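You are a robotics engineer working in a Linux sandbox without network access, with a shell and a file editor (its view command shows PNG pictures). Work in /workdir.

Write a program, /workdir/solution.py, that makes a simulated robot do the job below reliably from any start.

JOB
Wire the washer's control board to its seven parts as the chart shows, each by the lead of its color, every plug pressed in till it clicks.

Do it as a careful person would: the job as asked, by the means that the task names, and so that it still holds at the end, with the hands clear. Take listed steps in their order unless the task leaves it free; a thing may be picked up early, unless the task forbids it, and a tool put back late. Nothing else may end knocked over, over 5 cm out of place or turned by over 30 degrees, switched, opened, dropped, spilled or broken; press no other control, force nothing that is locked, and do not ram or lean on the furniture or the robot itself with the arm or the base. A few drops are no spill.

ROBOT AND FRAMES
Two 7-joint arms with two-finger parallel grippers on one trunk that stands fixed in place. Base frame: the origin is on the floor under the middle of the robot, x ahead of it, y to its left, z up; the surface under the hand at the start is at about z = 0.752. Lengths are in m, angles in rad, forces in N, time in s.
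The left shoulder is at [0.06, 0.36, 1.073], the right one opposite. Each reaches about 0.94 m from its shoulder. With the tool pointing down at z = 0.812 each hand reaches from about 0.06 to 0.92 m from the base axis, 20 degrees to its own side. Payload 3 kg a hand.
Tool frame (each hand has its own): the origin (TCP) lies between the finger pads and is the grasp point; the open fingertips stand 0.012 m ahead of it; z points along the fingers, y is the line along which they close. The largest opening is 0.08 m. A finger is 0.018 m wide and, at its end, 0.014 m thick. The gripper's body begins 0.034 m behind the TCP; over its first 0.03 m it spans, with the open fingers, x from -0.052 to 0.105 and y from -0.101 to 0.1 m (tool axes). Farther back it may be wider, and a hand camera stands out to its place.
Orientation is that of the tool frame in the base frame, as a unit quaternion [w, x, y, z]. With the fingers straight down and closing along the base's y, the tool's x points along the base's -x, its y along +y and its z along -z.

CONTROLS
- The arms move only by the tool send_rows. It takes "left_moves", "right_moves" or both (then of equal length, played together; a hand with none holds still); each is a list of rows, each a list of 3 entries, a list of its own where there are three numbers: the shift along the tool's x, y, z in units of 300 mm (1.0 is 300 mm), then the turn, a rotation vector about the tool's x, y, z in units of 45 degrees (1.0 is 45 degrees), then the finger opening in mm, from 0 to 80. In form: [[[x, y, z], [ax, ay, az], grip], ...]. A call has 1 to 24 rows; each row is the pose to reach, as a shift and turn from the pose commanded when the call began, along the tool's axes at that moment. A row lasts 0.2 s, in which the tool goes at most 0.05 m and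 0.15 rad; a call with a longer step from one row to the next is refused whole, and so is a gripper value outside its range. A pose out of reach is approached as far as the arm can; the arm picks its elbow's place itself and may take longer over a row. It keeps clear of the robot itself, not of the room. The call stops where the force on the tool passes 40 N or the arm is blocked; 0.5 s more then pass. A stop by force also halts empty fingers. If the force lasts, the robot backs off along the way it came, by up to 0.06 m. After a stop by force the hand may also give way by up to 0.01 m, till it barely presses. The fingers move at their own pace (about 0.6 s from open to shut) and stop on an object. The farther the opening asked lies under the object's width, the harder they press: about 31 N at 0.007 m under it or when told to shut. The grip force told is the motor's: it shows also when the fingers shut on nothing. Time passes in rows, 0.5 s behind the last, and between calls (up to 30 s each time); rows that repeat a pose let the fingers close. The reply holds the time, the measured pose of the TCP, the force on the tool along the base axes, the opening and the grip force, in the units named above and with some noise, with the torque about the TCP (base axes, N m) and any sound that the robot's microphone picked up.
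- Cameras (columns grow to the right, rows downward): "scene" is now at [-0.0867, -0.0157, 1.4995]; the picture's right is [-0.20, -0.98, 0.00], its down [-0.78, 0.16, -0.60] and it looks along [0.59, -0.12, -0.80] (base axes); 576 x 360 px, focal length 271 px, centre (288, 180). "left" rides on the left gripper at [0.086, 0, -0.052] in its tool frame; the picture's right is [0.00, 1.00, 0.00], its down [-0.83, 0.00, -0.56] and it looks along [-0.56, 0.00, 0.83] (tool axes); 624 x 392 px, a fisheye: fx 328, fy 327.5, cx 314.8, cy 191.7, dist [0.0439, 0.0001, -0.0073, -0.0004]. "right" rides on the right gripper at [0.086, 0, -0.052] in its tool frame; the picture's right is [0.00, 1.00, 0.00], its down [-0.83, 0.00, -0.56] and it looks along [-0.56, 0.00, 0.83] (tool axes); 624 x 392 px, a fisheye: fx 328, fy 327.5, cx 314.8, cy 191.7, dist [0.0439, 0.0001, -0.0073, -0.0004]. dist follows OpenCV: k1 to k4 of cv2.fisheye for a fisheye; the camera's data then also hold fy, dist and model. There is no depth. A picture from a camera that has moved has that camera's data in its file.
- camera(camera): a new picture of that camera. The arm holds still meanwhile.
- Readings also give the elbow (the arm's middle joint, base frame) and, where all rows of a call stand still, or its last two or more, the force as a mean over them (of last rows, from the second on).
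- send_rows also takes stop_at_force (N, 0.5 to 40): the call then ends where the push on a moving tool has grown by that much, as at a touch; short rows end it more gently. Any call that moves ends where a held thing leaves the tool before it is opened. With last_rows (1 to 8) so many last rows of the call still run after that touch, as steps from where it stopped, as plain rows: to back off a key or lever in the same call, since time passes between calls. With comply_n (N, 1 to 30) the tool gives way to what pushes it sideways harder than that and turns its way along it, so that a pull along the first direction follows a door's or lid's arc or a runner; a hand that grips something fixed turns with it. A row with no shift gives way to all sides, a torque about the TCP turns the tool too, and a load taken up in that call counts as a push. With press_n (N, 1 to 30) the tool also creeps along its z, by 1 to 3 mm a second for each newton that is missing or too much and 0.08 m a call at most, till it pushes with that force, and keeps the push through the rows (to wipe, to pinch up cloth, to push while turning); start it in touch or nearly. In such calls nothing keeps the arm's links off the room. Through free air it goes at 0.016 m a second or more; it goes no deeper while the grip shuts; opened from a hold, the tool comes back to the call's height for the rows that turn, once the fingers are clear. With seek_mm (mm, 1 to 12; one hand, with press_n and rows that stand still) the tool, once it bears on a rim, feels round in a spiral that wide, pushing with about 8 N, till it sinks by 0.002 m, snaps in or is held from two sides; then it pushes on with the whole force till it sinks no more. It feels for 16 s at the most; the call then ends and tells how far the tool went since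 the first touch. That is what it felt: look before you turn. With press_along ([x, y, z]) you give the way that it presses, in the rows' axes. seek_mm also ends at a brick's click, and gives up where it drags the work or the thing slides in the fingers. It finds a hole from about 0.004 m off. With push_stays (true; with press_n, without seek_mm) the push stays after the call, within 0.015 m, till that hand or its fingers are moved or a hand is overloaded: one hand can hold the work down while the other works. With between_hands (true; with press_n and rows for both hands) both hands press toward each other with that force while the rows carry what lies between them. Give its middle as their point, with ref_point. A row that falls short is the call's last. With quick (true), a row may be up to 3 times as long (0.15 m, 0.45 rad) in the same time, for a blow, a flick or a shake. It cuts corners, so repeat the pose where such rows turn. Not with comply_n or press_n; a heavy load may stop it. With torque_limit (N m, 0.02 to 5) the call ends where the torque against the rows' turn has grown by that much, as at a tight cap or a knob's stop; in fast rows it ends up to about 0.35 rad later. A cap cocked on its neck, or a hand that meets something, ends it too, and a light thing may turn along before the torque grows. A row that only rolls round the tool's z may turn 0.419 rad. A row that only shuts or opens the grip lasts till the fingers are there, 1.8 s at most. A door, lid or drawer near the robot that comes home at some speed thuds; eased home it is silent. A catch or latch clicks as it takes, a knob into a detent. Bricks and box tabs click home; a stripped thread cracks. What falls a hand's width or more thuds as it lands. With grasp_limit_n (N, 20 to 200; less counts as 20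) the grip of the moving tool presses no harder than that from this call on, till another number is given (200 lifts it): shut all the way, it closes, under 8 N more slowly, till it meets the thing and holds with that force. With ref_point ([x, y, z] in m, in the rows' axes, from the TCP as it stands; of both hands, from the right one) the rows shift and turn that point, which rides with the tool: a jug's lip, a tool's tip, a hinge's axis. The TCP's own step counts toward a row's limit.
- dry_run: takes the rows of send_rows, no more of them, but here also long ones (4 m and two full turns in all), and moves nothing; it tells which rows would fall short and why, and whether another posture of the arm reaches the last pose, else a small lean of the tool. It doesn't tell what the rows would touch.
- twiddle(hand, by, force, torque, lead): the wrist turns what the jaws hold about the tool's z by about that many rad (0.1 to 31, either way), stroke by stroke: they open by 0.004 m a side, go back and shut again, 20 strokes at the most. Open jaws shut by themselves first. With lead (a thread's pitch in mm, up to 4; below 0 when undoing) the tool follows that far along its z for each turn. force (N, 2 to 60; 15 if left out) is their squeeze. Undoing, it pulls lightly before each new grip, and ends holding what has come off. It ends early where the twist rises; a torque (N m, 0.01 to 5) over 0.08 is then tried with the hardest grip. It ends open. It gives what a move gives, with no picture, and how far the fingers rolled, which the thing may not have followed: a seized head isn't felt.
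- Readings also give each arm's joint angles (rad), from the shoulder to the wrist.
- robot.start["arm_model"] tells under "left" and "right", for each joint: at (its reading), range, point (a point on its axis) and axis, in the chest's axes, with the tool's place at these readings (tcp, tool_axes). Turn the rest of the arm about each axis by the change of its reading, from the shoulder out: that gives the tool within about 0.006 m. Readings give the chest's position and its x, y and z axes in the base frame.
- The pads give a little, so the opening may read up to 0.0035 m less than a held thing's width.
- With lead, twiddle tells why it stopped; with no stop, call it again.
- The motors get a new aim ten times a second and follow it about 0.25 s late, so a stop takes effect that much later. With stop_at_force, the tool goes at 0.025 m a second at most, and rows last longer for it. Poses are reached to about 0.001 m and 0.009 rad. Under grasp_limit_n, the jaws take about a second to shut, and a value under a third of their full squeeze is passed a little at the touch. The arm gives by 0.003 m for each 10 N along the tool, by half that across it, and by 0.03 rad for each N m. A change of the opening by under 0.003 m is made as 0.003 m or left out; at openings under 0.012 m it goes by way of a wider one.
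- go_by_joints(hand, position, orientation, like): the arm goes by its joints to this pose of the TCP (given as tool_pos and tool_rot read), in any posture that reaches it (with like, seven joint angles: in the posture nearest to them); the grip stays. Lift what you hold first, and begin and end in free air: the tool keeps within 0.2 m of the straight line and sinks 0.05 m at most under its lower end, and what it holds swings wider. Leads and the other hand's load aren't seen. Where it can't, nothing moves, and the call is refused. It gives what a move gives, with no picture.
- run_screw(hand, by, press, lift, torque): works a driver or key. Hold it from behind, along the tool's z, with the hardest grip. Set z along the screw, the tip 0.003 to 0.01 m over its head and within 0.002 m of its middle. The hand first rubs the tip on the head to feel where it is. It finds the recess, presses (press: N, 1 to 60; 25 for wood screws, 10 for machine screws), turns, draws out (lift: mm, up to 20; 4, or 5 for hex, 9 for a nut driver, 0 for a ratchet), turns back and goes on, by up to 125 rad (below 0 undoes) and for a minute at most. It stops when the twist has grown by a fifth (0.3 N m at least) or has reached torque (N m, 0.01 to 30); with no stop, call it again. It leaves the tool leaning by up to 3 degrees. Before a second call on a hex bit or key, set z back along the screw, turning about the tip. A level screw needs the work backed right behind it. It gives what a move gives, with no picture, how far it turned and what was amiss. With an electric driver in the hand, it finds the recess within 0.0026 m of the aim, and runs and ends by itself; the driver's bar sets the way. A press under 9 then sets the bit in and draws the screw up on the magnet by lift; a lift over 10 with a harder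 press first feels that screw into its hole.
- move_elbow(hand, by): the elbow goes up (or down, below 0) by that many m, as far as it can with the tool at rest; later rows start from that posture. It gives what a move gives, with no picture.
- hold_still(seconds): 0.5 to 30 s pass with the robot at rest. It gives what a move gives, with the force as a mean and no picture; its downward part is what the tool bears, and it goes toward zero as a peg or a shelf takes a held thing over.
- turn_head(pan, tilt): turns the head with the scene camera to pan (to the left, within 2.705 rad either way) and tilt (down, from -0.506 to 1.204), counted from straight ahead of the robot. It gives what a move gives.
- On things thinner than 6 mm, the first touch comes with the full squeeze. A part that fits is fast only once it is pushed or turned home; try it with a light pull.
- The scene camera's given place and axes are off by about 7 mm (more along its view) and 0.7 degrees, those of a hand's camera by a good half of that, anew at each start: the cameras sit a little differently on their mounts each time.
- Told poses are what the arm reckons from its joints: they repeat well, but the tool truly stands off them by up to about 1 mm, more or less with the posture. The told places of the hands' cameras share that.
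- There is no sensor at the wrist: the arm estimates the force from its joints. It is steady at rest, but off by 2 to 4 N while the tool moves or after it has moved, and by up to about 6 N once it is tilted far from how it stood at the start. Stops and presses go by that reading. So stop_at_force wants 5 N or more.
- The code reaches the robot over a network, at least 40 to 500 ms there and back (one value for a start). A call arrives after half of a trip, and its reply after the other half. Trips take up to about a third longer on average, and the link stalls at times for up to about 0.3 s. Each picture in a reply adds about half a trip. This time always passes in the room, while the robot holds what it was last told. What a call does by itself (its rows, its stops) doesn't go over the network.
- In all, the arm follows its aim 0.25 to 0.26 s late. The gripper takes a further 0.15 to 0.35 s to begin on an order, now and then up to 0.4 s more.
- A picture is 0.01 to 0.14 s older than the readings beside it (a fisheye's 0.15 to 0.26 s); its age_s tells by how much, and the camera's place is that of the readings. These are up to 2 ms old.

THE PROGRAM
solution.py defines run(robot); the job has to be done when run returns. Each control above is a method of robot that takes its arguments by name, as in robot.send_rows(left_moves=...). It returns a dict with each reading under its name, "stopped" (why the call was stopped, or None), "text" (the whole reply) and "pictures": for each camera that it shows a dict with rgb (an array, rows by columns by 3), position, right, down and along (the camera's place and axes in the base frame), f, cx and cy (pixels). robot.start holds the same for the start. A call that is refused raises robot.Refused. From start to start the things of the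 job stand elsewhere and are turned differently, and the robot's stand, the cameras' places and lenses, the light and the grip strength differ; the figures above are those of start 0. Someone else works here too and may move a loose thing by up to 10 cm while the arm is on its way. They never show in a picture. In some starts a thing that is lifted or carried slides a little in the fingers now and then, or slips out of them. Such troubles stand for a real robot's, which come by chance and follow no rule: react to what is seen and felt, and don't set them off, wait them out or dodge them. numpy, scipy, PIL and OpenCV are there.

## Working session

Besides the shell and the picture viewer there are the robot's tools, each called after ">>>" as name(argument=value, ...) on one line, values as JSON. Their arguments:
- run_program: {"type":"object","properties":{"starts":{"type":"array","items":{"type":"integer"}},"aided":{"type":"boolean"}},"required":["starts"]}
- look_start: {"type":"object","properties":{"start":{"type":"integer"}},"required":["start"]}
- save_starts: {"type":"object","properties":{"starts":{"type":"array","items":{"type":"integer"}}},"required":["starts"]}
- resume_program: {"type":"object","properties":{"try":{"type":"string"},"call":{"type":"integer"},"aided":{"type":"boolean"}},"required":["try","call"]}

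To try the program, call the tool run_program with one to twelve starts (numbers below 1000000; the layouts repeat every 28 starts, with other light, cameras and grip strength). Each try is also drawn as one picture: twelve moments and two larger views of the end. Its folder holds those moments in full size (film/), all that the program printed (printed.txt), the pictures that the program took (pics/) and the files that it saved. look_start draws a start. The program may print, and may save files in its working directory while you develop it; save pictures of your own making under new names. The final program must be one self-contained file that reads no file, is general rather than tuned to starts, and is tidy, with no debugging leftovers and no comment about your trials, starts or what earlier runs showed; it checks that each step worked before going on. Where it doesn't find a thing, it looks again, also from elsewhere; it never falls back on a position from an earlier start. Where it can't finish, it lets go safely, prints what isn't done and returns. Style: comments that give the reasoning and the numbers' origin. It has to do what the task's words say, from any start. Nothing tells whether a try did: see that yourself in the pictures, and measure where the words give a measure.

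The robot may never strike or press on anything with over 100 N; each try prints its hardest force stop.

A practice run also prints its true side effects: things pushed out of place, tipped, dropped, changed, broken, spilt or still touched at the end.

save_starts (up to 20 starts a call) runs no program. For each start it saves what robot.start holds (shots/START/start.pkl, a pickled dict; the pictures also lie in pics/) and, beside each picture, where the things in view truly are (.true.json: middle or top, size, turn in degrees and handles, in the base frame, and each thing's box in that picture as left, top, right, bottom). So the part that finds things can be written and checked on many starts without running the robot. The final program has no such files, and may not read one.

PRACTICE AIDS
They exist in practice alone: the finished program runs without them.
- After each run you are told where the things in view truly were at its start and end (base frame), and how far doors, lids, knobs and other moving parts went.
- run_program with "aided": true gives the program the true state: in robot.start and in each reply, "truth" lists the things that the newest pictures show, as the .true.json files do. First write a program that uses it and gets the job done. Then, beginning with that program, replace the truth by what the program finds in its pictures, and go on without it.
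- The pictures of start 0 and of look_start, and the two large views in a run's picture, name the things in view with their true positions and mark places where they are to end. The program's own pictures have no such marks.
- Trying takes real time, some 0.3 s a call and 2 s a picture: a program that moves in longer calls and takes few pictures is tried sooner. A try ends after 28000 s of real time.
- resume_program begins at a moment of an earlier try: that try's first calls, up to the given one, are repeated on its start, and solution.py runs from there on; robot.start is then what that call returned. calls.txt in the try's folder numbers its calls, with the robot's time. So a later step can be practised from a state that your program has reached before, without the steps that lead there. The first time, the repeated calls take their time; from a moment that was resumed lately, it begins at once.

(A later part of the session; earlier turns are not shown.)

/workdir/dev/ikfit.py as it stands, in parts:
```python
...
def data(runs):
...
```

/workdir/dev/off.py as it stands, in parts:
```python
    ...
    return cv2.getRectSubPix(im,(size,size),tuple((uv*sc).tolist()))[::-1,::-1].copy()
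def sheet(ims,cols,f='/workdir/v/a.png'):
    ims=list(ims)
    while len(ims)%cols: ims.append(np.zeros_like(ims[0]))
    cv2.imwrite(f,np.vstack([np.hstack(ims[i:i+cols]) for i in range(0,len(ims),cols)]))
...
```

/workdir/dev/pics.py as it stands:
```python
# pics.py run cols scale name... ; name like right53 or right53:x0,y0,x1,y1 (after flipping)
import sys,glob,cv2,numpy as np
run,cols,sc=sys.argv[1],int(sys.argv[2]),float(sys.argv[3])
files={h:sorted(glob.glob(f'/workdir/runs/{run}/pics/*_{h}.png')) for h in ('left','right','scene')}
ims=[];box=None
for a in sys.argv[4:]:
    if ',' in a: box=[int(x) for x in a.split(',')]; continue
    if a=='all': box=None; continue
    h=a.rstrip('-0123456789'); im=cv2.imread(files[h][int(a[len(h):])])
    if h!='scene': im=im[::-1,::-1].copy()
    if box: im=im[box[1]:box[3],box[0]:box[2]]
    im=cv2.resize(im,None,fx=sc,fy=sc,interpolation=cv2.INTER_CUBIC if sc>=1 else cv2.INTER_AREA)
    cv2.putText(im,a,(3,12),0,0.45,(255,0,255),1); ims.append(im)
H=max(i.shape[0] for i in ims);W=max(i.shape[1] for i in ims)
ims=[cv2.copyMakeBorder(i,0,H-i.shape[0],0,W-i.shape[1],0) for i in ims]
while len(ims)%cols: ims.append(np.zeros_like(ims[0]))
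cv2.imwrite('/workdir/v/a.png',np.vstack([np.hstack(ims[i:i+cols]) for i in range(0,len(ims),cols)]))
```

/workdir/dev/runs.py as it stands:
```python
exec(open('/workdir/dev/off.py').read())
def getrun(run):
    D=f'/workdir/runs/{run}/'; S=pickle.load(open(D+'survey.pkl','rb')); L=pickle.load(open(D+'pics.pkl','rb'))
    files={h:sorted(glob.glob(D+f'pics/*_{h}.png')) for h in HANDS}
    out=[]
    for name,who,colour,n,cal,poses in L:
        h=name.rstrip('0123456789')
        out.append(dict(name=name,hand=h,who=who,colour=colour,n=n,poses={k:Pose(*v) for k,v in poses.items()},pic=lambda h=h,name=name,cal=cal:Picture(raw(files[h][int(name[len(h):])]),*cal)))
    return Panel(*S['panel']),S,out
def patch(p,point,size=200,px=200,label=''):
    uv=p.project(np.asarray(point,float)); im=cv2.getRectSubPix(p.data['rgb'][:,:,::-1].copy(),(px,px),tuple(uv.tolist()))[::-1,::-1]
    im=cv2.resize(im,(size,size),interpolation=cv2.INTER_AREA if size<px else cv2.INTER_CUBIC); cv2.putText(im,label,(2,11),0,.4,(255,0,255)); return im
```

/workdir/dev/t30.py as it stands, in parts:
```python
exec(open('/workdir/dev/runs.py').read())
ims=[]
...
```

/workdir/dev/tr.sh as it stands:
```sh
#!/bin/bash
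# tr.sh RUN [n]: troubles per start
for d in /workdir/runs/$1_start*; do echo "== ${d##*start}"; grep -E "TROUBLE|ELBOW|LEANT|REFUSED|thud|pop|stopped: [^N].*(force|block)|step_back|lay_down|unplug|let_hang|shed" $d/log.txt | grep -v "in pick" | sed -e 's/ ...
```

```bash
cd /workdir && mkdir -p keep && cp -r src keep/src026 && dev/tr.sh 026 30 150
```

```text
== 100
== 101
 337.9 #218 REFUSED go_by_joints was refused: it found no way there; nothing moved
 913.6 #578 catch : the hanging plug was missed
1261.2 #793 lay_down right
== 105
 705.6 #408 insert : the plug did not click
 727.3 #421 let_hang left
 880.1 #500 insert : the plug did not click
== 106
 181.0 #110 send_rows ['l', 'r'] stopped: stopped in row 13 (right hand): the held thing left the tool heard: thud [ 0. 3. -1.] [ 1. -0. -3.] []
 181.0 #110 insert : stopped in row 13 (right hand): the held thing left the tool; the commanded pose is now the measured one
 198.4 #121 catch : the hanging plug cannot be reached
1365.4 #751 take : something lies in the fingers' way
1565.6 #868 insert : the plug did not click
1597.8 #888 send_rows ['l', 'r'] stopped: None heard: thud [ 2. 1. -1.] [2. 0. 0.] []
1608.5 #894 catch : no plug hangs there
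== 80
== 83
 499.6 #275 take : something lies in the fingers' way
 729.6 #406 send_rows ['l'] stopped: stopped in row 2 (left hand): the force on the tool passed its limit at 40 N (the readings are from after the sto
 729.6 #406 take : something lies in the fingers' way
== 84
 173.6 #110 send_rows ['l', 'r'] stopped: stopped in row 10 (right hand): the held thing left the tool heard: thud [ 2. -1. -0.] [0. 0. 2.] []
 173.6 #110 insert : stopped in row 10 (right hand): the held thing left the tool; the commanded pose is now the measured one
 205.9 #129 REFUSED go_by_joints was refused: it found no way there; nothing moved
 753.5 #448 send_rows ['l'] stopped: stopped in row 7 (left hand): the held thing left the tool heard: thud [ 1. -2. -0.] [0. 2. 1.] []
1153.5 #672 insert : the plug did not click
1175.3 #684 let_hang right
1272.0 #739 insert : the plug did not click
1294.9 #753 let_hang left
== 85
 386.4 #234 insert : the plug did not click
1272.2 #764 straighten : the nose was missed
1340.1 #807 insert : the plug did not click
== 91
 206.7 #114 insert : the plug did not click
== 96
 618.2 #316 REFUSED go_by_joints was refused: it found no way there; nothing moved
1353.8 #689 take : something lies in the fingers' way
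== 97
 242.6 #153 send_rows ['r'] stopped: stopped in row 8 (right hand): the force on the tool passed its limit at 41 N (the readings are from after the st
== 99
```

```bash
cd /workdir && cat > dev/ends.py <<'E'
# ends.py RUN: the last left-hand picture of each start
import sys,glob,cv2,numpy as np
ims=[]
for d in sorted(glob.glob(f'/workdir/runs/{sys.argv[1]}_start*')):
    im=cv2.imread(sorted(glob.glob(d+'/pics/*_right.png'))[-1])[::-1,::-1][70:370,20:520].copy()
    cv2.putText(im,d.split('start')[1],(3,16),0,.6,(255,0,255),2); ims.append(im)
while len(ims)%3: ims.append(np.zeros_like(ims[0]))
cv2.imwrite('/workdir/v/a.png',np.vstack([np.hstack(ims[i:i+3]) for i in range(0,len(ims),3)]))
E
python3 dev/ends.py 026
```

```text
(no output)
```

View /workdir/v/a.png

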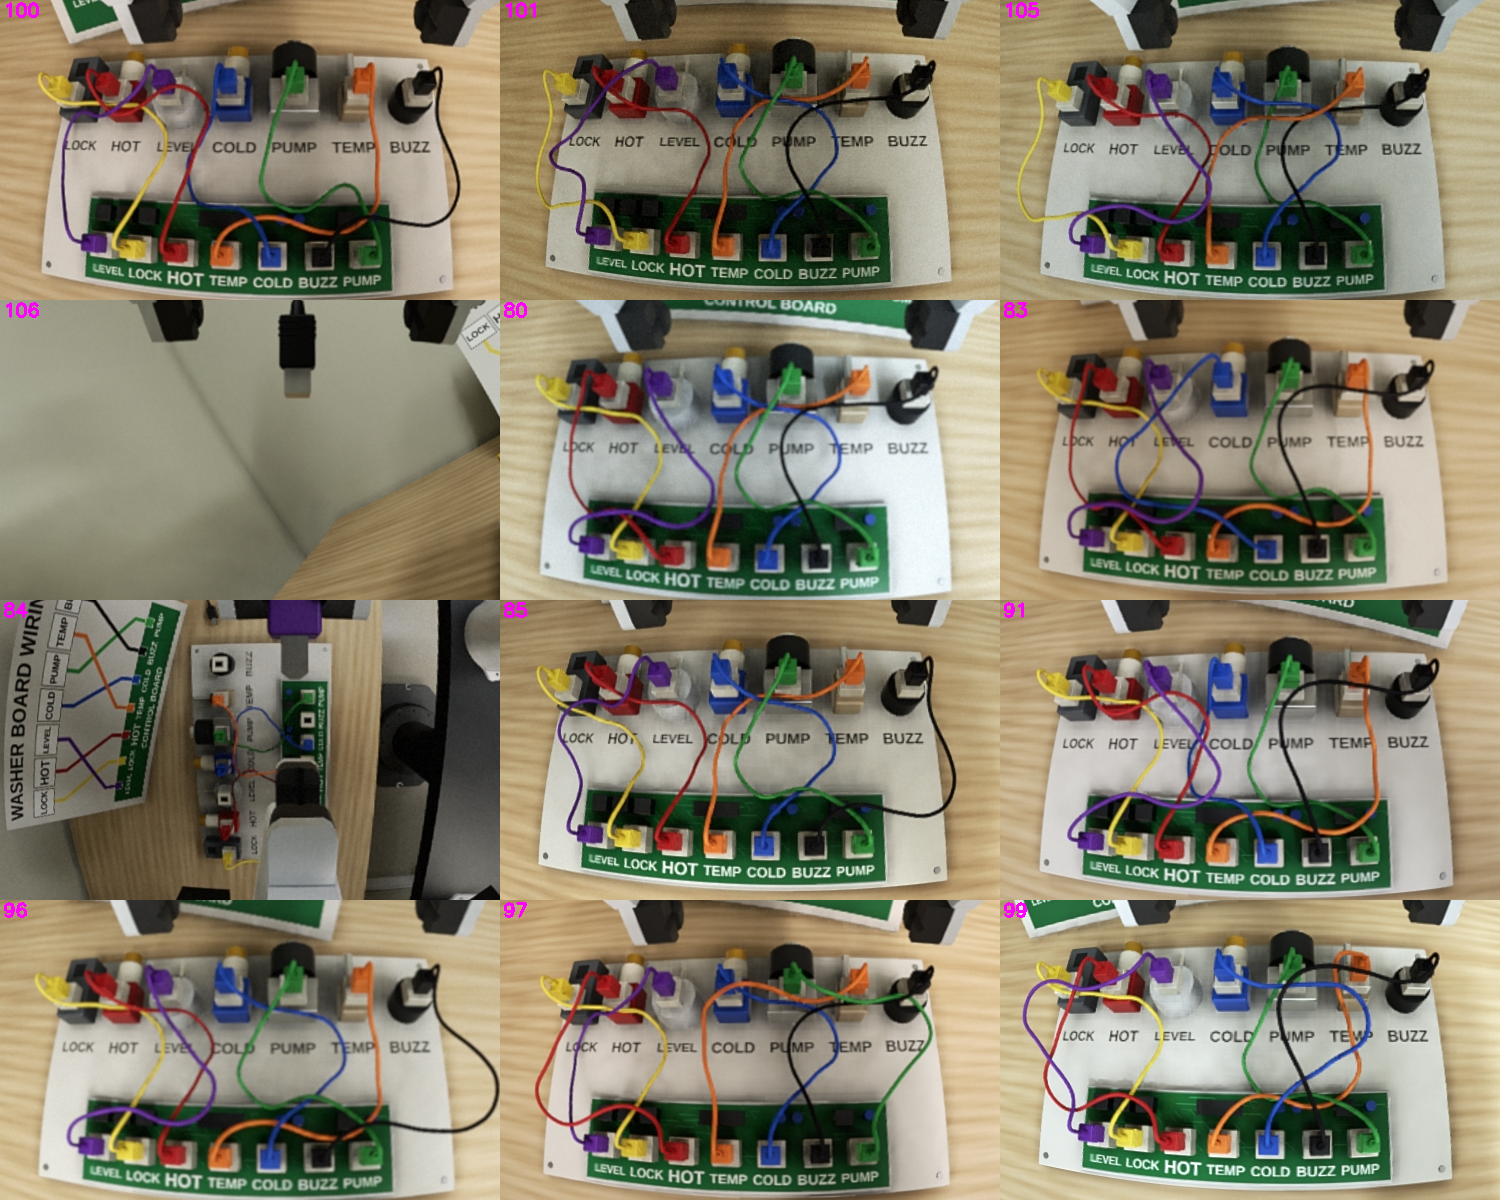

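```bash
cd /workdir && ls runs/026_start84/pics | grep png | tail -3; ls runs/026_start84/pics | grep -c png; ls runs/026_start84/film; python3 -c "
import cv2;print(cv2.imread('runs/026_start84/film.png').shape)"
```

```text
967_left.png
975_left.png
984_left.png
128
00_0s.png
01_48s.png
02_101s.png
03_200s.png
04_309s.png
05_476s.png
06_654s.png
07_806s.png
08_992s.png
09_1357s.png
10_1669s.png
11_1853s.png
(1000, 1280, 3)
```

View /workdir/runs/026_start84/film.png

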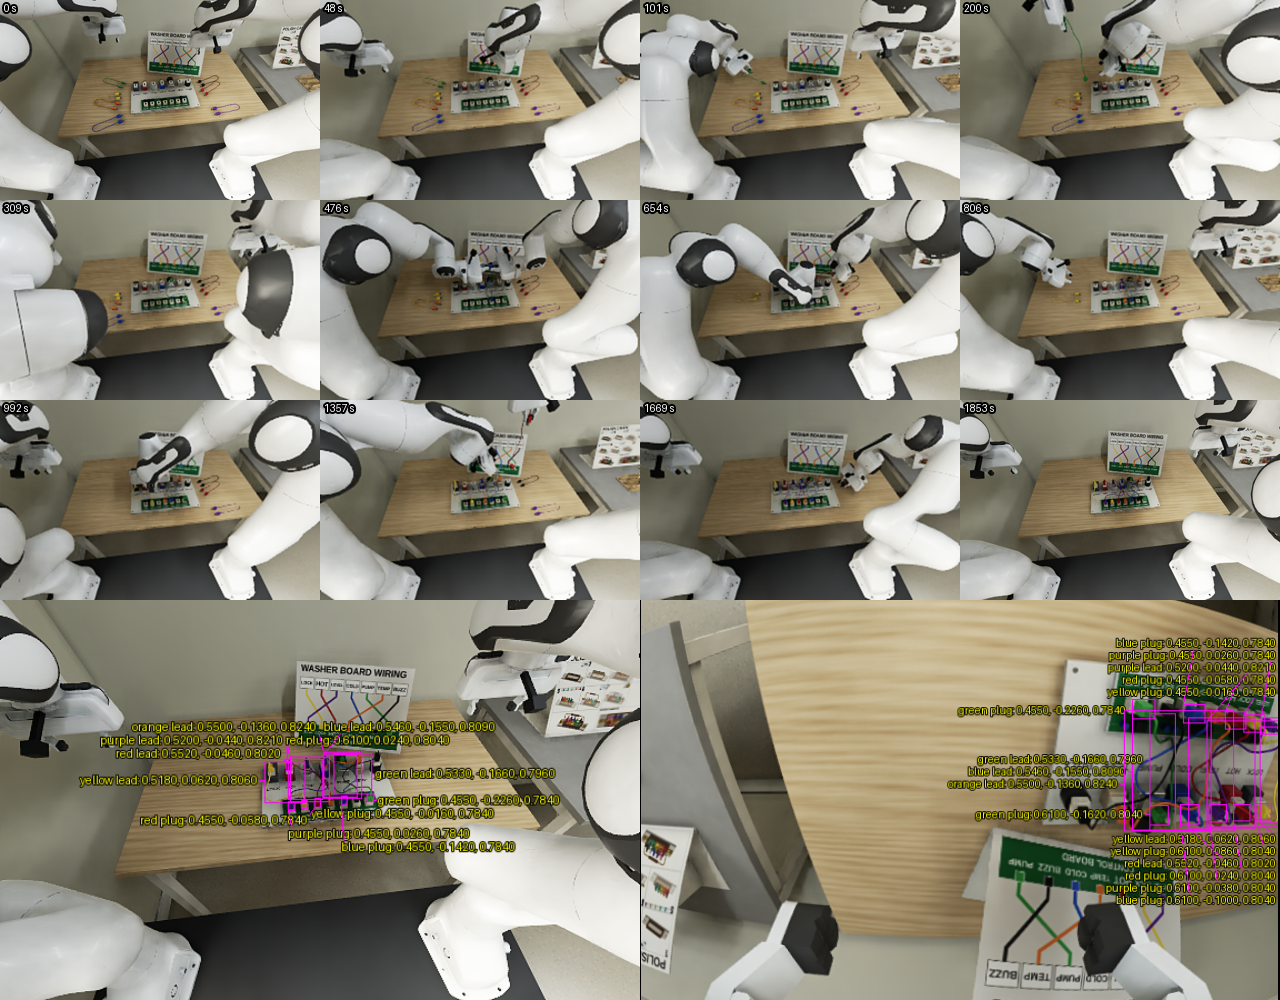

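```bash
cd /workdir && sed -i "s|sorted(glob.glob(d+'/pics/\*_right.png'))|sorted(glob.glob(d+'/pics/*_right.png'),key=lambda f:(len(f),f))|" dev/ends.py && sed -i "s|_{h}.png'))|_{h}.png'),key=lambda f:(len(f),f))|" dev/pics.py dev/runs.py && python3 dev/pics.py 026_start84 2 1 right-1 && cp v/a.png v/b.png && python3 dev/pics.py 026_start106 2 1 right-1 && python3 -c "
import cv2,numpy as np
cv2.imwrite('v/a.png',np.hstack([cv2.imread('v/b.png')[:,:624],cv2.imread('v/a.png')[:,:624]]))"
grep -B12 -A8 "passed its limit" runs/026_start83/log.txt | cut -c1-230 | head -40; echo; grep -B8 -A8 "passed its limit" runs/026_start97/log.txt | cut -c1-260 | head -30
```

```text
 707.4 #393  TROUBLE in take : something lies in the fingers' way
 707.4 #393  TROUBLE in pick : something lies in the fingers' way
 708.6 #394    swing left off 0.2 dq 0.04 None
 716.0 #398 lying ('left', 0.08, 0.33) [(2.92, 'blue', [0.36, 0.171, 3.799]), (3.8, 'blue', [0.384, 0.147, 4.037])]
 716.0 #398 plan ('blue', array([0.3598, 0.1708, 3.799 ]), array([0.006 , 0.0166, 0.7854])) dry runs 0
 716.0 #398 pick left blue [0.3598 0.1708 3.799 ] [0.006  0.0166 0.7854]
 716.0 #398 take left blue [0.3598 0.1708 3.799 ]
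 722.2 #401    fit take ['left39'] 0.88 start [0.3598 0.1708 3.799 ] -> [0.3607 0.1717 3.7886]
 726.9 #404    send_rows ['l'] stopped: stopped in row 4 (left hand): TOUCH heard: None [ 1.  1. -1.] [ 0.  1. -0.] []
 726.9 #404    play left miss [ 0.7 -0.2 15.1] [-0.002 -0.002 -0.   ]
 728.1 #405    send_rows ['l'] stopped: stopped in row 2 (left hand): TOUCH heard: None [0. 1. 0.] [0. 1. 1.] []
 728.1 #405    play left miss [ 0.7 -0.3 15.1] [-0.    -0.003 -0.001]
 729.6 #406    send_rows ['l'] stopped: stopped in row 2 (left hand): the force on the tool passed its limit at 40 N (the readings are from after the stop) heard: None [ 0. -0. -2.] [0. 1. 0.] ['stops so far: 1, the hardest at 40 
 729.6 #406  TROUBLE in take : something lies in the fingers' way
 729.6 #406  TROUBLE in pick : something lies in the fingers' way
 736.4 #410 lying ('left', 0.08, 0.33) [(6.19, 'blue', [0.36, 0.171, 3.786]), (6.2, 'blue', [0.389, 0.144, 4.071])]
 736.4 #410 plan ('blue', array([0.3598, 0.171 , 3.7861]), array([0.006 , 0.0166, 0.7854])) dry runs 0
 736.4 #410 pick left blue [0.3598 0.171  3.7861] [0.006  0.0166 0.7854]
 736.4 #410 take left blue [0.3598 0.171  3.7861]
 741.9 #413    fit take ['left41'] 0.89 start [0.3598 0.171  3.7861] -> [0.3606 0.1715 3.7845]
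 746.8 #416    send_rows ['l'] stopped: stopped in row 7 (left hand): TOUCH heard: None [-0.  0. -1.] [ 0.  2. -2.] ['stops so far: 1, the hardest at 40 N']

 204.3 #134    shut left 7.4
 210.1 #137    shut right 15.5
 211.1 #138    shut right 15.5
 218.1 #142 insert right blue
 238.9 #151    send_rows ['r'] stopped: stopped in row 7 (right hand): TOUCH heard: None [ 0. -0. -0.] [-0.  2.  0.] []
 238.9 #151    play right miss [-0.7  0.6 14.6] [-0.002  0.     0.002]
 240.0 #152    send_rows ['r'] stopped: stopped in row 2 (right hand): TOUCH heard: None [0. 0. 0.] [1. 2. 1.] []
 240.0 #152    play right miss [-0.7  0.6 14.6] [-0.002  0.     0.002]
 242.6 #153    send_rows ['r'] stopped: stopped in row 8 (right hand): the force on the tool passed its limit at 41 N (the readings are from after the stop) heard: snap [ 1. -0.  0.] [0. 1. 2.] ['the right tool went since the first touch: [-0.0009, 0.0001, -0.
 267.8 #170 lying ('left', 0.08, 0.33) [(0.0, 'orange', [0.398, 0.127, 4.298]), (1.0, 'green', [0.705, 0.241, 5.132]), (1.47, 'yellow', [0.623, 0.207, 4.784]), (1.5, 'orange', [0.436, 0.115, 4.399]), (2.0, 'green', [0.675, 0.21, 5.124]), (2.33, 'yellow', [0.58
 267.8 #170 plan ('orange', array([0.3977, 0.1275, 4.2983]), array([0.006 , 0.0166, 0.7854])) dry runs 0
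 267.8 #170 pick left orange [0.3977 0.1275 4.2983] [0.006  0.0166 0.7854]
 267.8 #170 take left orange [0.3977 0.1275 4.2983]
 269.3 #171    swing left off 0.6 dq 0.03 None
 273.5 #174    fit take ['left23'] 0.7 start [0.3977 0.1275 4.2983] -> [0.3966 0.1273 4.3434]
 279.1 #178    shut left 15.2
 288.5 #183 wire orange
```

View /workdir/v/a.png

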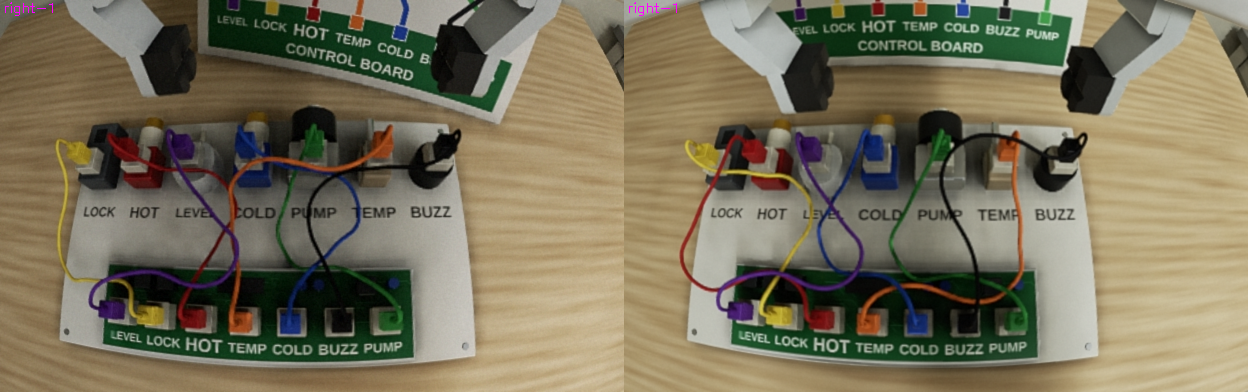

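```bash
cd /workdir && grep -E "lying|plan|TROUBLE in take|fit take|miss" runs/026_start83/log.txt | awk '$1>470 && $1<900' | cut -c1-170 | head -90
```

```text
 487.9 #267 lying ('left', 0.08, 0.33) [(1.5, 'blue', [0.379, 0.152, 4.005]), (1.5, 'blue', [0.367, 0.168, 3.827]), (2.0, 'green', [0.619, 0.136, 4.248])]
 487.9 #267 plan ('blue', array([0.3792, 0.1518, 4.0046]), array([0.006 , 0.0166, 0.7854])) dry runs 0
 492.3 #270    fit take ['left29'] 0.86 start [0.3792 0.1518 4.0046] -> [0.3796 0.1526 4.0011]
 496.9 #273    play left miss [ 0.7  0.  15.5] [-0.006  0.005  0.002]
 498.1 #274    play left miss [ 0.5  0.1 15.4] [0.    0.003 0.002]
 499.6 #275  TROUBLE in take : something lies in the fingers' way
 514.3 #283 lying ('left', 0.08, 0.33) [(0.0, 'green', [0.618, 0.135, 4.247]), (0.0, 'green', [0.655, 0.116, 4.231]), (1.56, 'blue', [0.379, 0.151, 3.998]), (2.35, 'blue'
 514.3 #283 plan ('green', array([0.6184, 0.1354, 4.2475]), array([0.006 , 0.0166, 0.7854])) dry runs 0
 521.4 #288    fit take ['left33'] 0.9 start [0.6184 0.1354 4.2475] -> [0.619  0.1355 4.223 ]
 605.5 #337    play left miss [-0.2  0.2 12. ] [-0.     0.004  0.001]
 668.1 #372    play right miss [0.2 0.5 8.7] [-0.008 -0.004 -0.001]
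 693.8 #384 lying ('left', 0.08, 0.33) [(2.79, 'blue', [0.359, 0.171, 3.792]), (2.84, 'blue', [0.378, 0.151, 4.002])]
 693.8 #384 plan ('blue', array([0.3594, 0.1705, 3.7921]), array([0.006 , 0.0166, 0.7854])) dry runs 0
 700.6 #388    fit take ['left37'] 0.89 start [0.3594 0.1705 3.7921] -> [0.3608 0.1713 3.787 ]
 704.7 #391    play left miss [-0.5 -0.1 15.4] [ 0.002 -0.004 -0.   ]
 705.9 #392    play left miss [-0.4 -0.3 15.4] [ 0.001 -0.005 -0.003]
 707.4 #393  TROUBLE in take : something lies in the fingers' way
 716.0 #398 lying ('left', 0.08, 0.33) [(2.92, 'blue', [0.36, 0.171, 3.799]), (3.8, 'blue', [0.384, 0.147, 4.037])]
 716.0 #398 plan ('blue', array([0.3598, 0.1708, 3.799 ]), array([0.006 , 0.0166, 0.7854])) dry runs 0
 722.2 #401    fit take ['left39'] 0.88 start [0.3598 0.1708 3.799 ] -> [0.3607 0.1717 3.7886]
 726.9 #404    play left miss [ 0.7 -0.2 15.1] [-0.002 -0.002 -0.   ]
 728.1 #405    play left miss [ 0.7 -0.3 15.1] [-0.    -0.003 -0.001]
 729.6 #406  TROUBLE in take : something lies in the fingers' way
 736.4 #410 lying ('left', 0.08, 0.33) [(6.19, 'blue', [0.36, 0.171, 3.786]), (6.2, 'blue', [0.389, 0.144, 4.071])]
 736.4 #410 plan ('blue', array([0.3598, 0.171 , 3.7861]), array([0.006 , 0.0166, 0.7854])) dry runs 0
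 741.9 #413    fit take ['left41'] 0.89 start [0.3598 0.171  3.7861] -> [0.3606 0.1715 3.7845]
 746.8 #416    play left miss [ 0.1 -0.1  2.1] [0.002 0.001 0.002]
 748.1 #417    play left miss [ 0.2 -0.1  2.2] [0.002 0.001 0.002]
 827.7 #461    play left miss [-0.3 -0.1 10. ] [ 0.006  0.002 -0.003]
 892.6 #495    play right miss [ 0.5  0.  15. ] [ 0.006  0.002 -0.001]
 893.9 #496    play right miss [ 0.3  0.  10.9] [0.    0.    0.001]
```

```bash
cd /workdir && python3 dev/pics.py 026_start83 3 0.8 left27 left29 left36 left37 left39 left41
```

```text
(no output)
```

View /workdir/v/a.png

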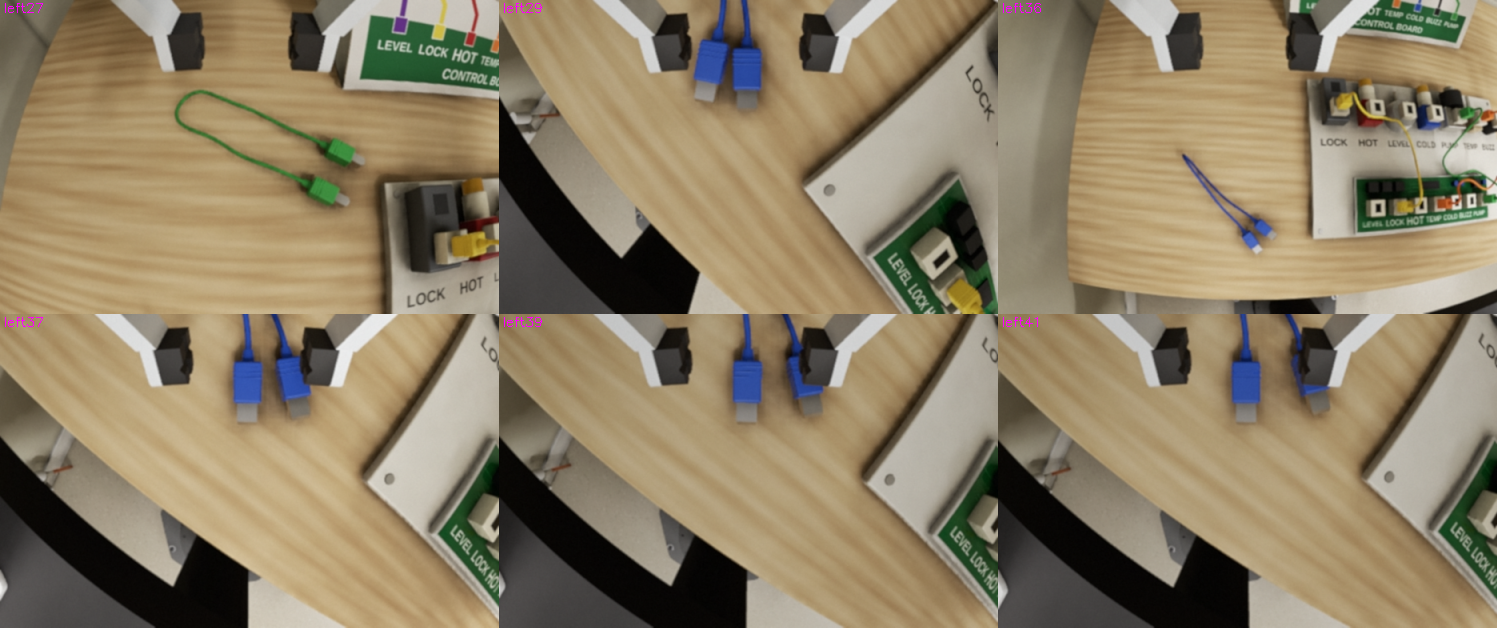

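```bash
cd /workdir && for s in 105 106 84 85 91; do echo "=== $s"; grep -B9 "did not click" runs/026_start$s/log.txt | grep -E " insert |miss|first touch|heard|did not" | sed -e 's/  */ /g' -e 's/send_rows//' -e 's/the [a-z]* tool went since the first touch//' -e 's/stopped in row//' -e 's/stopped://' | grep -v TOUCH | cut -c1-130; done
```

```text
=== 105
 682.1 #399 insert left orange
 692.8 #404 play left miss [-0.4 0.1 13.2] [ 0.006 -0.002 0.005]
 699.4 #405  ['l']   8 (left hand): SANK heard: None [ 1. -0. 3.] [-2. -0. -0.] [': [0.0034, -0.0006, -0.0087]']
 701.7 #406  ['l']  None heard: None [-0. 0. 30.] [-2. -1. -0.] []
 703.9 #407  ['l']  None heard: None [ 2. -2. 2.] [-1. -1. -0.] []
 705.6 #408 TROUBLE in insert : the plug did not click
 710.1 #412 play left miss [ 0.6 -0.2 2.9] [ 0.006 -0.002 0.003]
 711.3 #413 play left miss [ 0.5 -0.3 2.9] [ 0.006 -0.004 0.003]
 716.5 #417 play left miss [ 0.9 0.6 12.2] [ 0.004 -0.002 -0.003]
 721.2 #418  ['l']   8 (left hand): SANK heard: None [ 3. -2. 1.] [-1. -0. -1.] [': [0.0016, -0.0013, -0.0093]']
 723.4 #419  ['l']  None heard: None [-1. 0. 29.] [-1. -0. -1.] []
 725.7 #420  ['l']  None heard: None [ 1. -2. 2.] [-1. -0. -1.] []
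 727.3 #421 TROUBLE in insert : the plug did not click
 848.0 #487 insert left orange
 864.9 #496 play left miss [-0.8 -0.6 11.4] [-0.002 -0.004 -0.003]
 873.9 #497  ['l']   8 (left hand): SANK heard: None [-2. -1. 1.] [-2. 0. -0.] [': [-0.0013, 0.0002, -0.0024]']
 876.2 #498  ['l']  None heard: None [-3. 1. 31.] [-2. 0. -0.] []
 878.4 #499  ['l']  None heard: None [ 3. -4. 1.] [-2. 0. -0.] []
 880.1 #500 TROUBLE in insert : the plug did not click
=== 106
1552.2 #861 insert right black
1562.6 #866 play right miss [ 0.8 -0.2 24.6] [-0.002 0.002 -0.004]
1563.9 #867 play right miss [ 0.3 -0.1 24.8] [-0.004 0.002 -0.004]
1565.6 #868 TROUBLE in insert : the plug did not click
=== 84
1130.2 #668 play right miss [ 0.4 0.8 12.7] [-0.006 0.004 -0. ]
1147.2 #669  ['r']  None heard: None [ 1. 0. -0.] [-2. 2. 10.] [': [0.0024, 0.005, -0.003]']
1149.5 #670  ['r']  None heard: None [ 1. 0. -0.] [ 3. 0. 30.] []
1151.8 #671  ['r']  None heard: None [1. 0. 0.] [2. 1. 1.] []
1153.5 #672 TROUBLE in insert : the plug did not click
1153.5 #672 insert right red
1163.5 #680 play right miss [-1. 0. 7.6] [ 0.002 0.002 -0. ]
1169.0 #681  ['r']   8 (right hand): SANK heard: None [ 2. 1. -0.] [1. 2. 5.] [': [-0.006, 0.004, -0.0109]']
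1171.3 #682  ['r']  None heard: None [ 2. 0. -0.] [ 1. 1. 30.] []
1173.6 #683  ['r']  None heard: None [ 2. 0. -0.] [0. 1. 3.] []
1175.3 #684 TROUBLE in insert : the plug did not click
1247.3 #729 insert left red
1258.7 #734 play left miss [ 0.3 -0.1 16.1] [-0.002 0.008 0.004]
1259.9 #735 play left miss [ 0.2 -0.1 16.1] [-0.002 0.008 0.004]
1265.8 #736  ['l']   8 (left hand): SANK heard: None [2. 0. 2.] [1. 0. 1.] [': [-0.0019, 0.001, -0.0058]']
1268.0 #737  ['l']  None heard: None [ 1. 1. 29.] [1. 0. 2.] []
1270.3 #738  ['l']  None heard: None [2. 0. 1.] [0. 0. 2.] []
1272.0 #739 TROUBLE in insert : the plug did not click
1277.5 #744 play left miss [ 0.2 -0.3 6.3] [-0. 0.002 -0.004]
1283.0 #748 play left miss [ 0.3 -0.3 15.3] [0.002 0.004 0.006]
1284.3 #749 play left miss [ 0.4 -0.3 15.3] [-0. 0.002 0.006]
1288.6 #750  ['l']   8 (left hand): SANK heard: None [ 2. -0. 2.] [ 1. -0. 1.] [': [-0.0014, 0.0011, -0.0077]']
1290.9 #751  ['l']  None heard: None [ 1. 0. 30.] [ 1. -0. 1.] []
1293.2 #752  ['l']  None heard: None [ 2. -2. 2.] [ 0. -0. 1.] []
1294.9 #753 TROUBLE in insert : the plug did not click
=== 85
 356.3 #221 insert right yellow
 372.2 #229 play right miss [-0.1 -0.3 16.8] [-0. 0.002 0.005]
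 373.4 #230 play right miss [-0.1 -0.2 16.7] [-0. 0.002 0.005]
 380.4 #231  ['r']   8 (right hand): SANK heard: None [ 1. -1. -1.] [-3. 0. 1.] [': [0.0032, 0.0012, -0.007]']
 382.6 #232  ['r']  None heard: None [ 1. -1. -1.] [-5. -1. 31.] []
 384.8 #233  ['r']  None heard: None [ 1. -1. -1.] [-2. 1. 1.] []
 386.4 #234 TROUBLE in insert : the plug did not click
 391.4 #239 play right miss [ 0.4 -0.3 7.5] [-0.006 0.004 0.005]
 396.6 #243 play right miss [ 0.1 -0. 16.4] [ 0.004 -0.006 0.005]
 397.7 #244 play right miss [ 0.2 -0.1 16.4] [ 0.004 0.004 -0.003]
 404.9 #245  ['r']   8 (right hand): SANK heard: None [ 1. -1. -0.] [-3. 1. 4.] [': [0.0032, 0.0011, -0.0067]']
 407.1 #246  ['r']  None heard: None [ 1. -1. -0.] [-4. -1. 29.] []
 409.2 #247  ['r']  None heard: None [ 1. -1. -1.] [-2. 2. 3.] []
 410.8 #248 TROUBLE in insert : the plug did not click
1309.3 #793 insert left purple
1330.1 #802 play left miss [-0.7 0.4 14.4] [-0.002 -0. 0.001]
1331.1 #803 play left miss [-0.6 0.4 14.4] [-0. 0.004 0.001]
1334.2 #804  ['l']   8 (left hand): SANK heard: None [ 1. -0. 0.] [-2. 1. -1.] [': [0.0, 0.0001, -0.0061]']
1336.3 #805  ['l']  None heard: None [-0. 1. 30.] [-2. 0. -0.] []
1338.5 #806  ['l']  None heard: None [ 5. -1. 1.] [-2. 1. 0.] []
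1340.1 #807 TROUBLE in insert : the plug did not click
1345.2 #812 play left miss [ 0.3 -0.4 7.1] [0. 0. 0.003]
1350.2 #816 play left miss [-0.2 -0.3 16.2] [0. 0. 0.003]
1351.3 #817 play left miss [-0.2 -0.3 16.2] [0. 0. 0.003]
1358.7 #818  ['l']   8 (left hand): SANK heard: None [ 2. -0. -1.] [-1. 2. 1.] [': [-0.0011, 0.0006, -0.0071]']
1360.8 #819  ['l']  None heard: None [ 2. 0. 28.] [-1. 2. 1.] []
1363.0 #820  ['l']  None heard: None [ 1. -2. 2.] [-1. 2. 1.] []
1364.6 #821 TROUBLE in insert : the plug did not click
=== 91
 181.4 #105 insert left yellow
 192.7 #110 play left miss [ 0.4 -0.1 12.3] [ 0. 0. -0.002]
 200.0 #111  ['l']   8 (left hand): SANK heard: None [-1. -1. 2.] [ 0. -1. -0.] [': [-0.0003, 0.0001, -0.0051]']
 202.4 #112  ['l']  None heard: None [-3. -2. 30.] [ 1. -0. -0.] []
 204.8 #113  ['l']  None heard: None [-2. -3. 2.] [-0. -0. 0.] []
 206.7 #114 TROUBLE in insert : the plug did not click
```

```bash
cd /workdir && cat > dev/t32.py <<'E'
exec(open('/workdir/dev/runs.py').read())
ims=[]
for d in sorted(glob.glob(f'/workdir/runs/{sys.argv[1]}_start*')):
    panel,S,L=getrun(d.split('/')[-1])
    for l in L:
        if l['who']=='_br2':
            im=l['pic']().data['rgb'][::-1,::-1,::-1][0:300,160:460].copy()
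            cv2.putText(im,f"{d.split('start')[1]} {l['colour']} #{l['n']}",(3,294),0,.5,(255,0,255),1); ims.append(im)
sheet(ims,5)
E
python3 dev/t32.py 026
```

```text
(no output)
```

View /workdir/v/a.png

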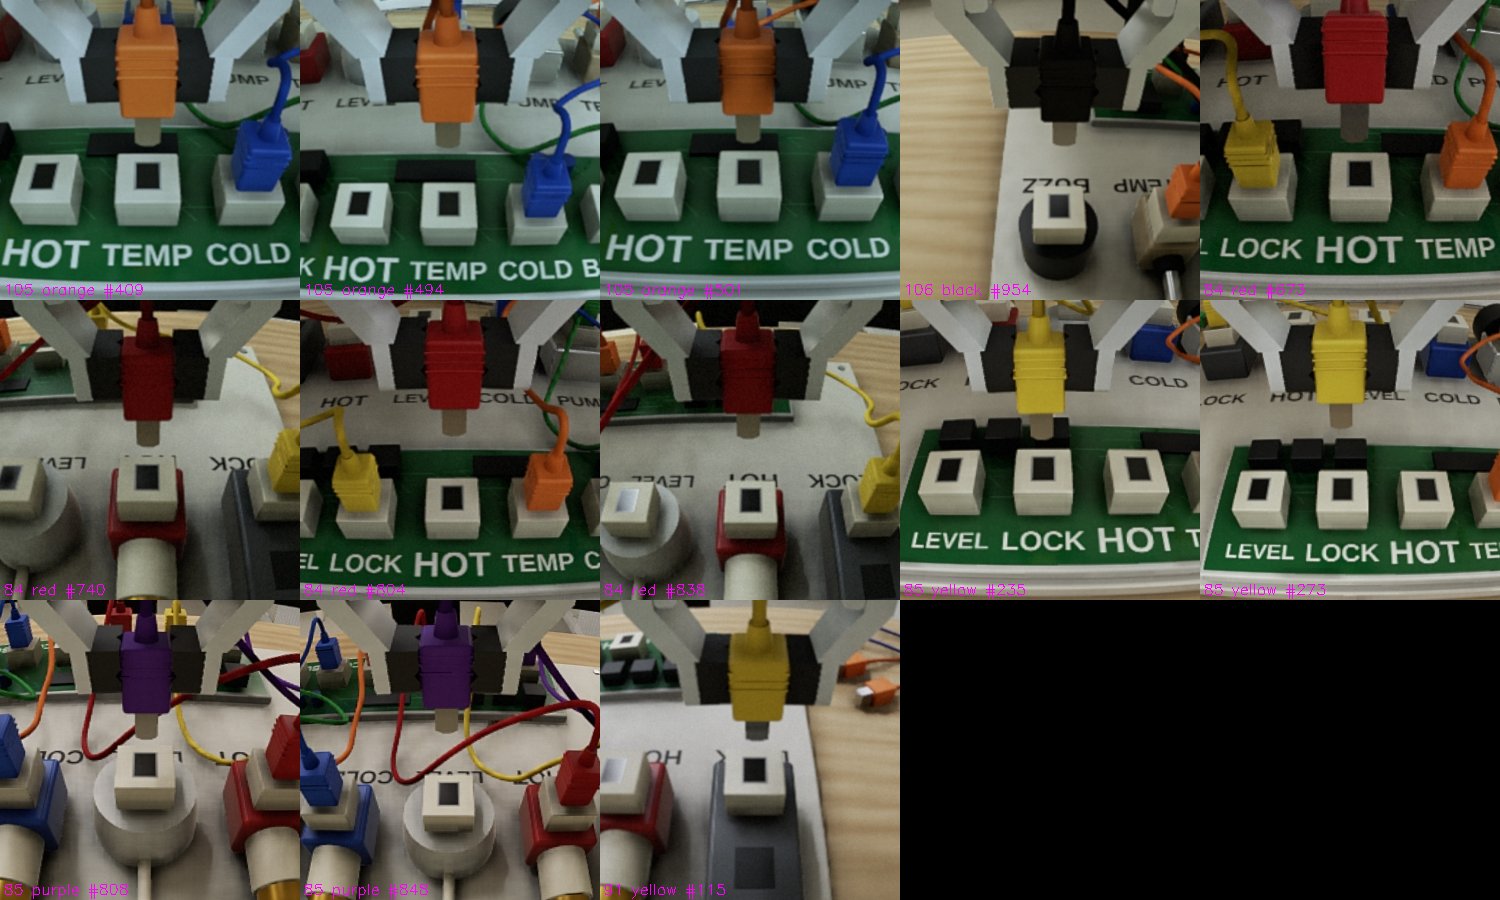

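```bash
cd /workdir && awk '$1>1440 && $1<1700' runs/026_start106/log.txt | grep -v swing | sed -e 's/  */ /g' | cut -c1-200 | head -60; echo; awk '$1>1150 && $1<1330' runs/026_start101/log.txt | grep -v swing | sed -e 's/  */ /g' | cut -c1-200 | head -50
```

```text
1444.3 #797 send_rows ['r'] stopped: stopped in row 4 (right hand): TOUCH heard: None [-0. 1. -0.] [ 1. -1. 0.] []
1444.3 #797 play right miss [ 0.5 -0.3 15. ] [0.003 0. 0.002]
1445.5 #798 send_rows ['r'] stopped: stopped in row 3 (right hand): TOUCH heard: None [ 0. 1. -0.] [1. 0. 0.] []
1445.5 #798 play right miss [ 0.3 -0.2 14.9] [ 0.004 -0.004 0.003]
1447.0 #799 TROUBLE in take : something lies in the fingers' way
1447.0 #799 TROUBLE in pick : something lies in the fingers' way
1454.9 #803 lying ('right', 0.0, -0.2) [(3.25, 'black', [0.705, -0.405, 1.972]), (11.68, 'black', [0.732, -0.394, 2.194])]
1454.9 #803 plan ('black', array([ 0.7051, -0.4054, 1.9716]), array([0.006 , 0.0166, 0.7854])) dry runs 0
1454.9 #803 pick right black [ 0.7051 -0.4054 1.9716] [0.006 0.0166 0.7854]
1454.9 #803 take right black [ 0.7051 -0.4054 1.9716]
1460.1 #806 fit take ['right68'] 0.58 start [ 0.7051 -0.4054 1.9716] -> [ 0.7048 -0.4058 2.027 ]
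1464.3 #809 send_rows ['r'] stopped: stopped in row 4 (right hand): TOUCH heard: None [-1. 1. -1.] [ 1. -0. 1.] []
1464.3 #809 play right miss [ 0.7 0.1 15.2] [-0.001 0. 0.004]
1465.5 #810 send_rows ['r'] stopped: stopped in row 3 (right hand): TOUCH heard: None [-1. 1. -1.] [1. 0. 0.] []
1465.5 #810 play right miss [ 1. -0.1 15.2] [-0.001 0. 0.004]
1467.0 #811 TROUBLE in take : something lies in the fingers' way
1467.0 #811 TROUBLE in pick : something lies in the fingers' way
1474.9 #815 lying ('right', 0.0, -0.2) [(6.9, 'black', [0.705, -0.405, 1.989]), (13.76, 'black', [0.736, -0.391, 2.141])]
1474.9 #815 plan ('black', array([ 0.7048, -0.405 , 1.9889]), array([0.006 , 0.0166, 0.7854])) dry runs 0
1474.9 #815 pick right black [ 0.7048 -0.405 1.9889] [0.006 0.0166 0.7854]
1474.9 #815 take right black [ 0.7048 -0.405 1.9889]
1480.1 #818 fit take ['right70'] 0.61 start [ 0.7048 -0.405 1.9889] -> [ 0.7049 -0.4056 2.0279]
1484.8 #821 send_rows ['r'] stopped: stopped in row 5 (right hand): TOUCH heard: None [-0. 1. -1.] [0. 0. 0.] []
1484.8 #821 play right miss [ 0.4 -0.3 15.1] [ 0. -0.003 0. ]
1488.0 #823 shut right 15.4
1498.4 #828 wire black
1498.4 #828 straighten right black [ 0.58 -0.27 1.26]
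1506.7 #834 fit straighten ['left52', 'right71'] 0.48 start [0.006 0.0166 0.7854] -> [0.0069 0.0171 0.8055]
1511.7 #837 shut left 10.8
1516.8 #840 shut right 16.1
1517.9 #841 shut right 16.1
1523.1 #845 catch left black
1539.2 #854 fit loose ['left53', 'left54'] 0.88 [ 0.5746 -0.2421 0.9877 0.5691 -0.0635 -0.0221]
1547.1 #858 fit catch ['left53', 'left54', 'left55'] 0.85 start [ 0.5746 -0.2421 0.9877 0.5691 -0.0635 -0.0221] -> [ 0.5746 -0.242 0.988 0.5973 -0.0616 -0.0269]
1552.2 #861 shut left 16.1
1552.2 #861 insert right black
1562.6 #866 send_rows ['r'] stopped: stopped in row 5 (right hand): TOUCH heard: None [1. 0. 2.] [ 1. -1. 1.] []
1562.6 #866 play right miss [ 0.8 -0.2 24.6] [-0.002 0.002 -0.004]
1563.9 #867 send_rows ['r'] stopped: stopped in row 3 (right hand): TOUCH heard: None [0. 0. 2.] [ 0. -1. 1.] []
1563.9 #867 play right miss [ 0.3 -0.1 24.8] [-0.004 0.002 -0.004]
1565.6 #868 TROUBLE in insert : the plug did not click
1567.1 #869 straighten left black [0.58 0.1397 1.26 ]
1575.7 #874 fit straighten ['left56', 'right72'] 0.52 start [0.0108 0.0122 0.9076] -> [0.0105 0.0121 0.7226]
1580.6 #877 shut right 11.8
1588.2 #882 shut left 16.1
1589.2 #883 shut left 16.1
1594.5 #887 catch right black
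1597.8 #888 send_rows ['l', 'r'] stopped: None heard: thud [ 2. 1. -1.] [2. 0. 0.] []
1608.5 #894 fit loose ['right73', 'right74'] 0.17 [0.5586 0.0549 1.0639 0.1315 0.0927 0.3625]
1608.5 #894 TROUBLE in catch : no plug hangs there
1619.0 #896 catch right black
1631.8 #905 fit loose ['right75', 'right76'] 0.84 [0.5991 0.1198 0.9874 0.5707 0.5636 0.2061]
1642.9 #911 fit catch ['right75', 'right76', 'right77'] 0.8 start [0.5991 0.1198 0.9874 0.5707 0.5636 0.2061] -> [0.5993 0.1209 0.9875 0.4973 0.5768 0.1881]
1651.6 #917 shut right 16.1
1651.6 #917 insert left black
1663.6 #922 send_rows ['l'] stopped: stopped in row 10 (left hand): TOUCH heard: None [ 1. 1. -0.] [-0. -1. -0.] []
1663.6 #922 play left miss [-0.1 -0.3 6. ] [0.004 0.002 0. ]
1670.0 #923 send_rows ['l'] stopped: stopped in row 8 (left hand): SANK heard: snap [0. 1. 0.] [-0. -0. -1.] ['the left tool went since the first touch: [-0.0008, 0.0003, -0.0059]']
1675.0 #926 straighten right black [ 0.6798 -0.1543 0.9989]
1687.8 #935 fit straighten ['left57', 'right78'] 0.43 start [0.0108 0.0122 0.9076] -> [0.0137 0.0113 0.8628]

1157.2 #734 fit straighten ['left49', 'right39'] 0.43 start [0.0108 0.0122 0.9076] -> [0.0105 0.0118 0.7484]
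1161.4 #737 shut right 12.0
1166.4 #740 shut left 16.0
1167.4 #741 shut left 16.0
1172.2 #745 insert left black
1188.2 #753 send_rows ['l'] stopped: stopped in row 8 (left hand): TOUCH heard: None [ 2. -0. -1.] [-1. 0. -2.] []
1188.2 #753 play left miss [ 0.3 -0.6 10. ] [ 0.004 0.004 -0.004]
1191.5 #754 send_rows ['l'] stopped: stopped in row 8 (left hand): SANK heard: snap [ 2. -1. 0.] [-1. 1. -2.] ['the left tool went since the first touch: [0.0003, 0.0002, -0.0085]']
1206.9 #765 lying ('right', 0.08, -0.33) []
1206.9 #765 plan None dry runs 0
1209.1 #766 inspect
1224.6 #776 wire purple
1226.6 #778 fetch right purple True
1235.4 #784 cable 4457 3713 (array([ 0.1162, -0.3108, 0.0075]), array([0.8693, 0.4942, 0. ]), array([-0.1279, 0.225 , -0.9659]))
1241.5 #787 send_rows ['r'] stopped: stopped in row 8 (right hand): TOUCH heard: None [ 1. -2. -1.] [0. 3. 1.] []
1241.5 #787 play right miss [ 0.8 -0. 7.5] [-0.003 0.002 0.002]
1242.5 #788 send_rows ['r'] stopped: stopped in row 2 (right hand): TOUCH heard: None [ 1. -2. -1.] [-0. 3. -0.] []
1242.5 #788 play right miss [0.7 0.1 7.4] [-0.005 -0.002 0.002]
1243.9 #789 shut right 2.1
1261.2 #793 lay_down right
1286.9 #806 lying ('left', 0.0, 0.2) []
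1286.9 #806 plan None dry runs 0
1291.1 #809 lying ('right', 0.0, -0.2) [(0.0, 'purple', [0.516, -0.474, 1.432]), (0.0, 'purple', [0.539, -0.525, 1.05])]
1291.1 #809 plan ('purple', array([ 0.5161, -0.4741, 1.4324]), array([0.006 , 0.0166, 0.7854])) dry runs 0
1291.1 #809 pick right purple [ 0.5161 -0.4741 1.4324] [0.006 0.0166 0.7854]
1291.1 #809 take right purple [ 0.5161 -0.4741 1.4324]
1296.4 #812 fit take ['right46'] 0.89 start [ 0.5161 -0.4741 1.4324] -> [ 0.5175 -0.4726 1.4305]
1302.2 #816 shut right 15.3
1311.2 #821 wire purple
1311.2 #821 straighten right purple [ 0.4841 -0.27 1.26 ]
1318.0 #826 fit straighten ['left52', 'right47'] 0.57 start [0.006 0.0166 0.7854] -> [0.006 0.0157 0.7988]
1322.1 #829 shut left 7.1
```

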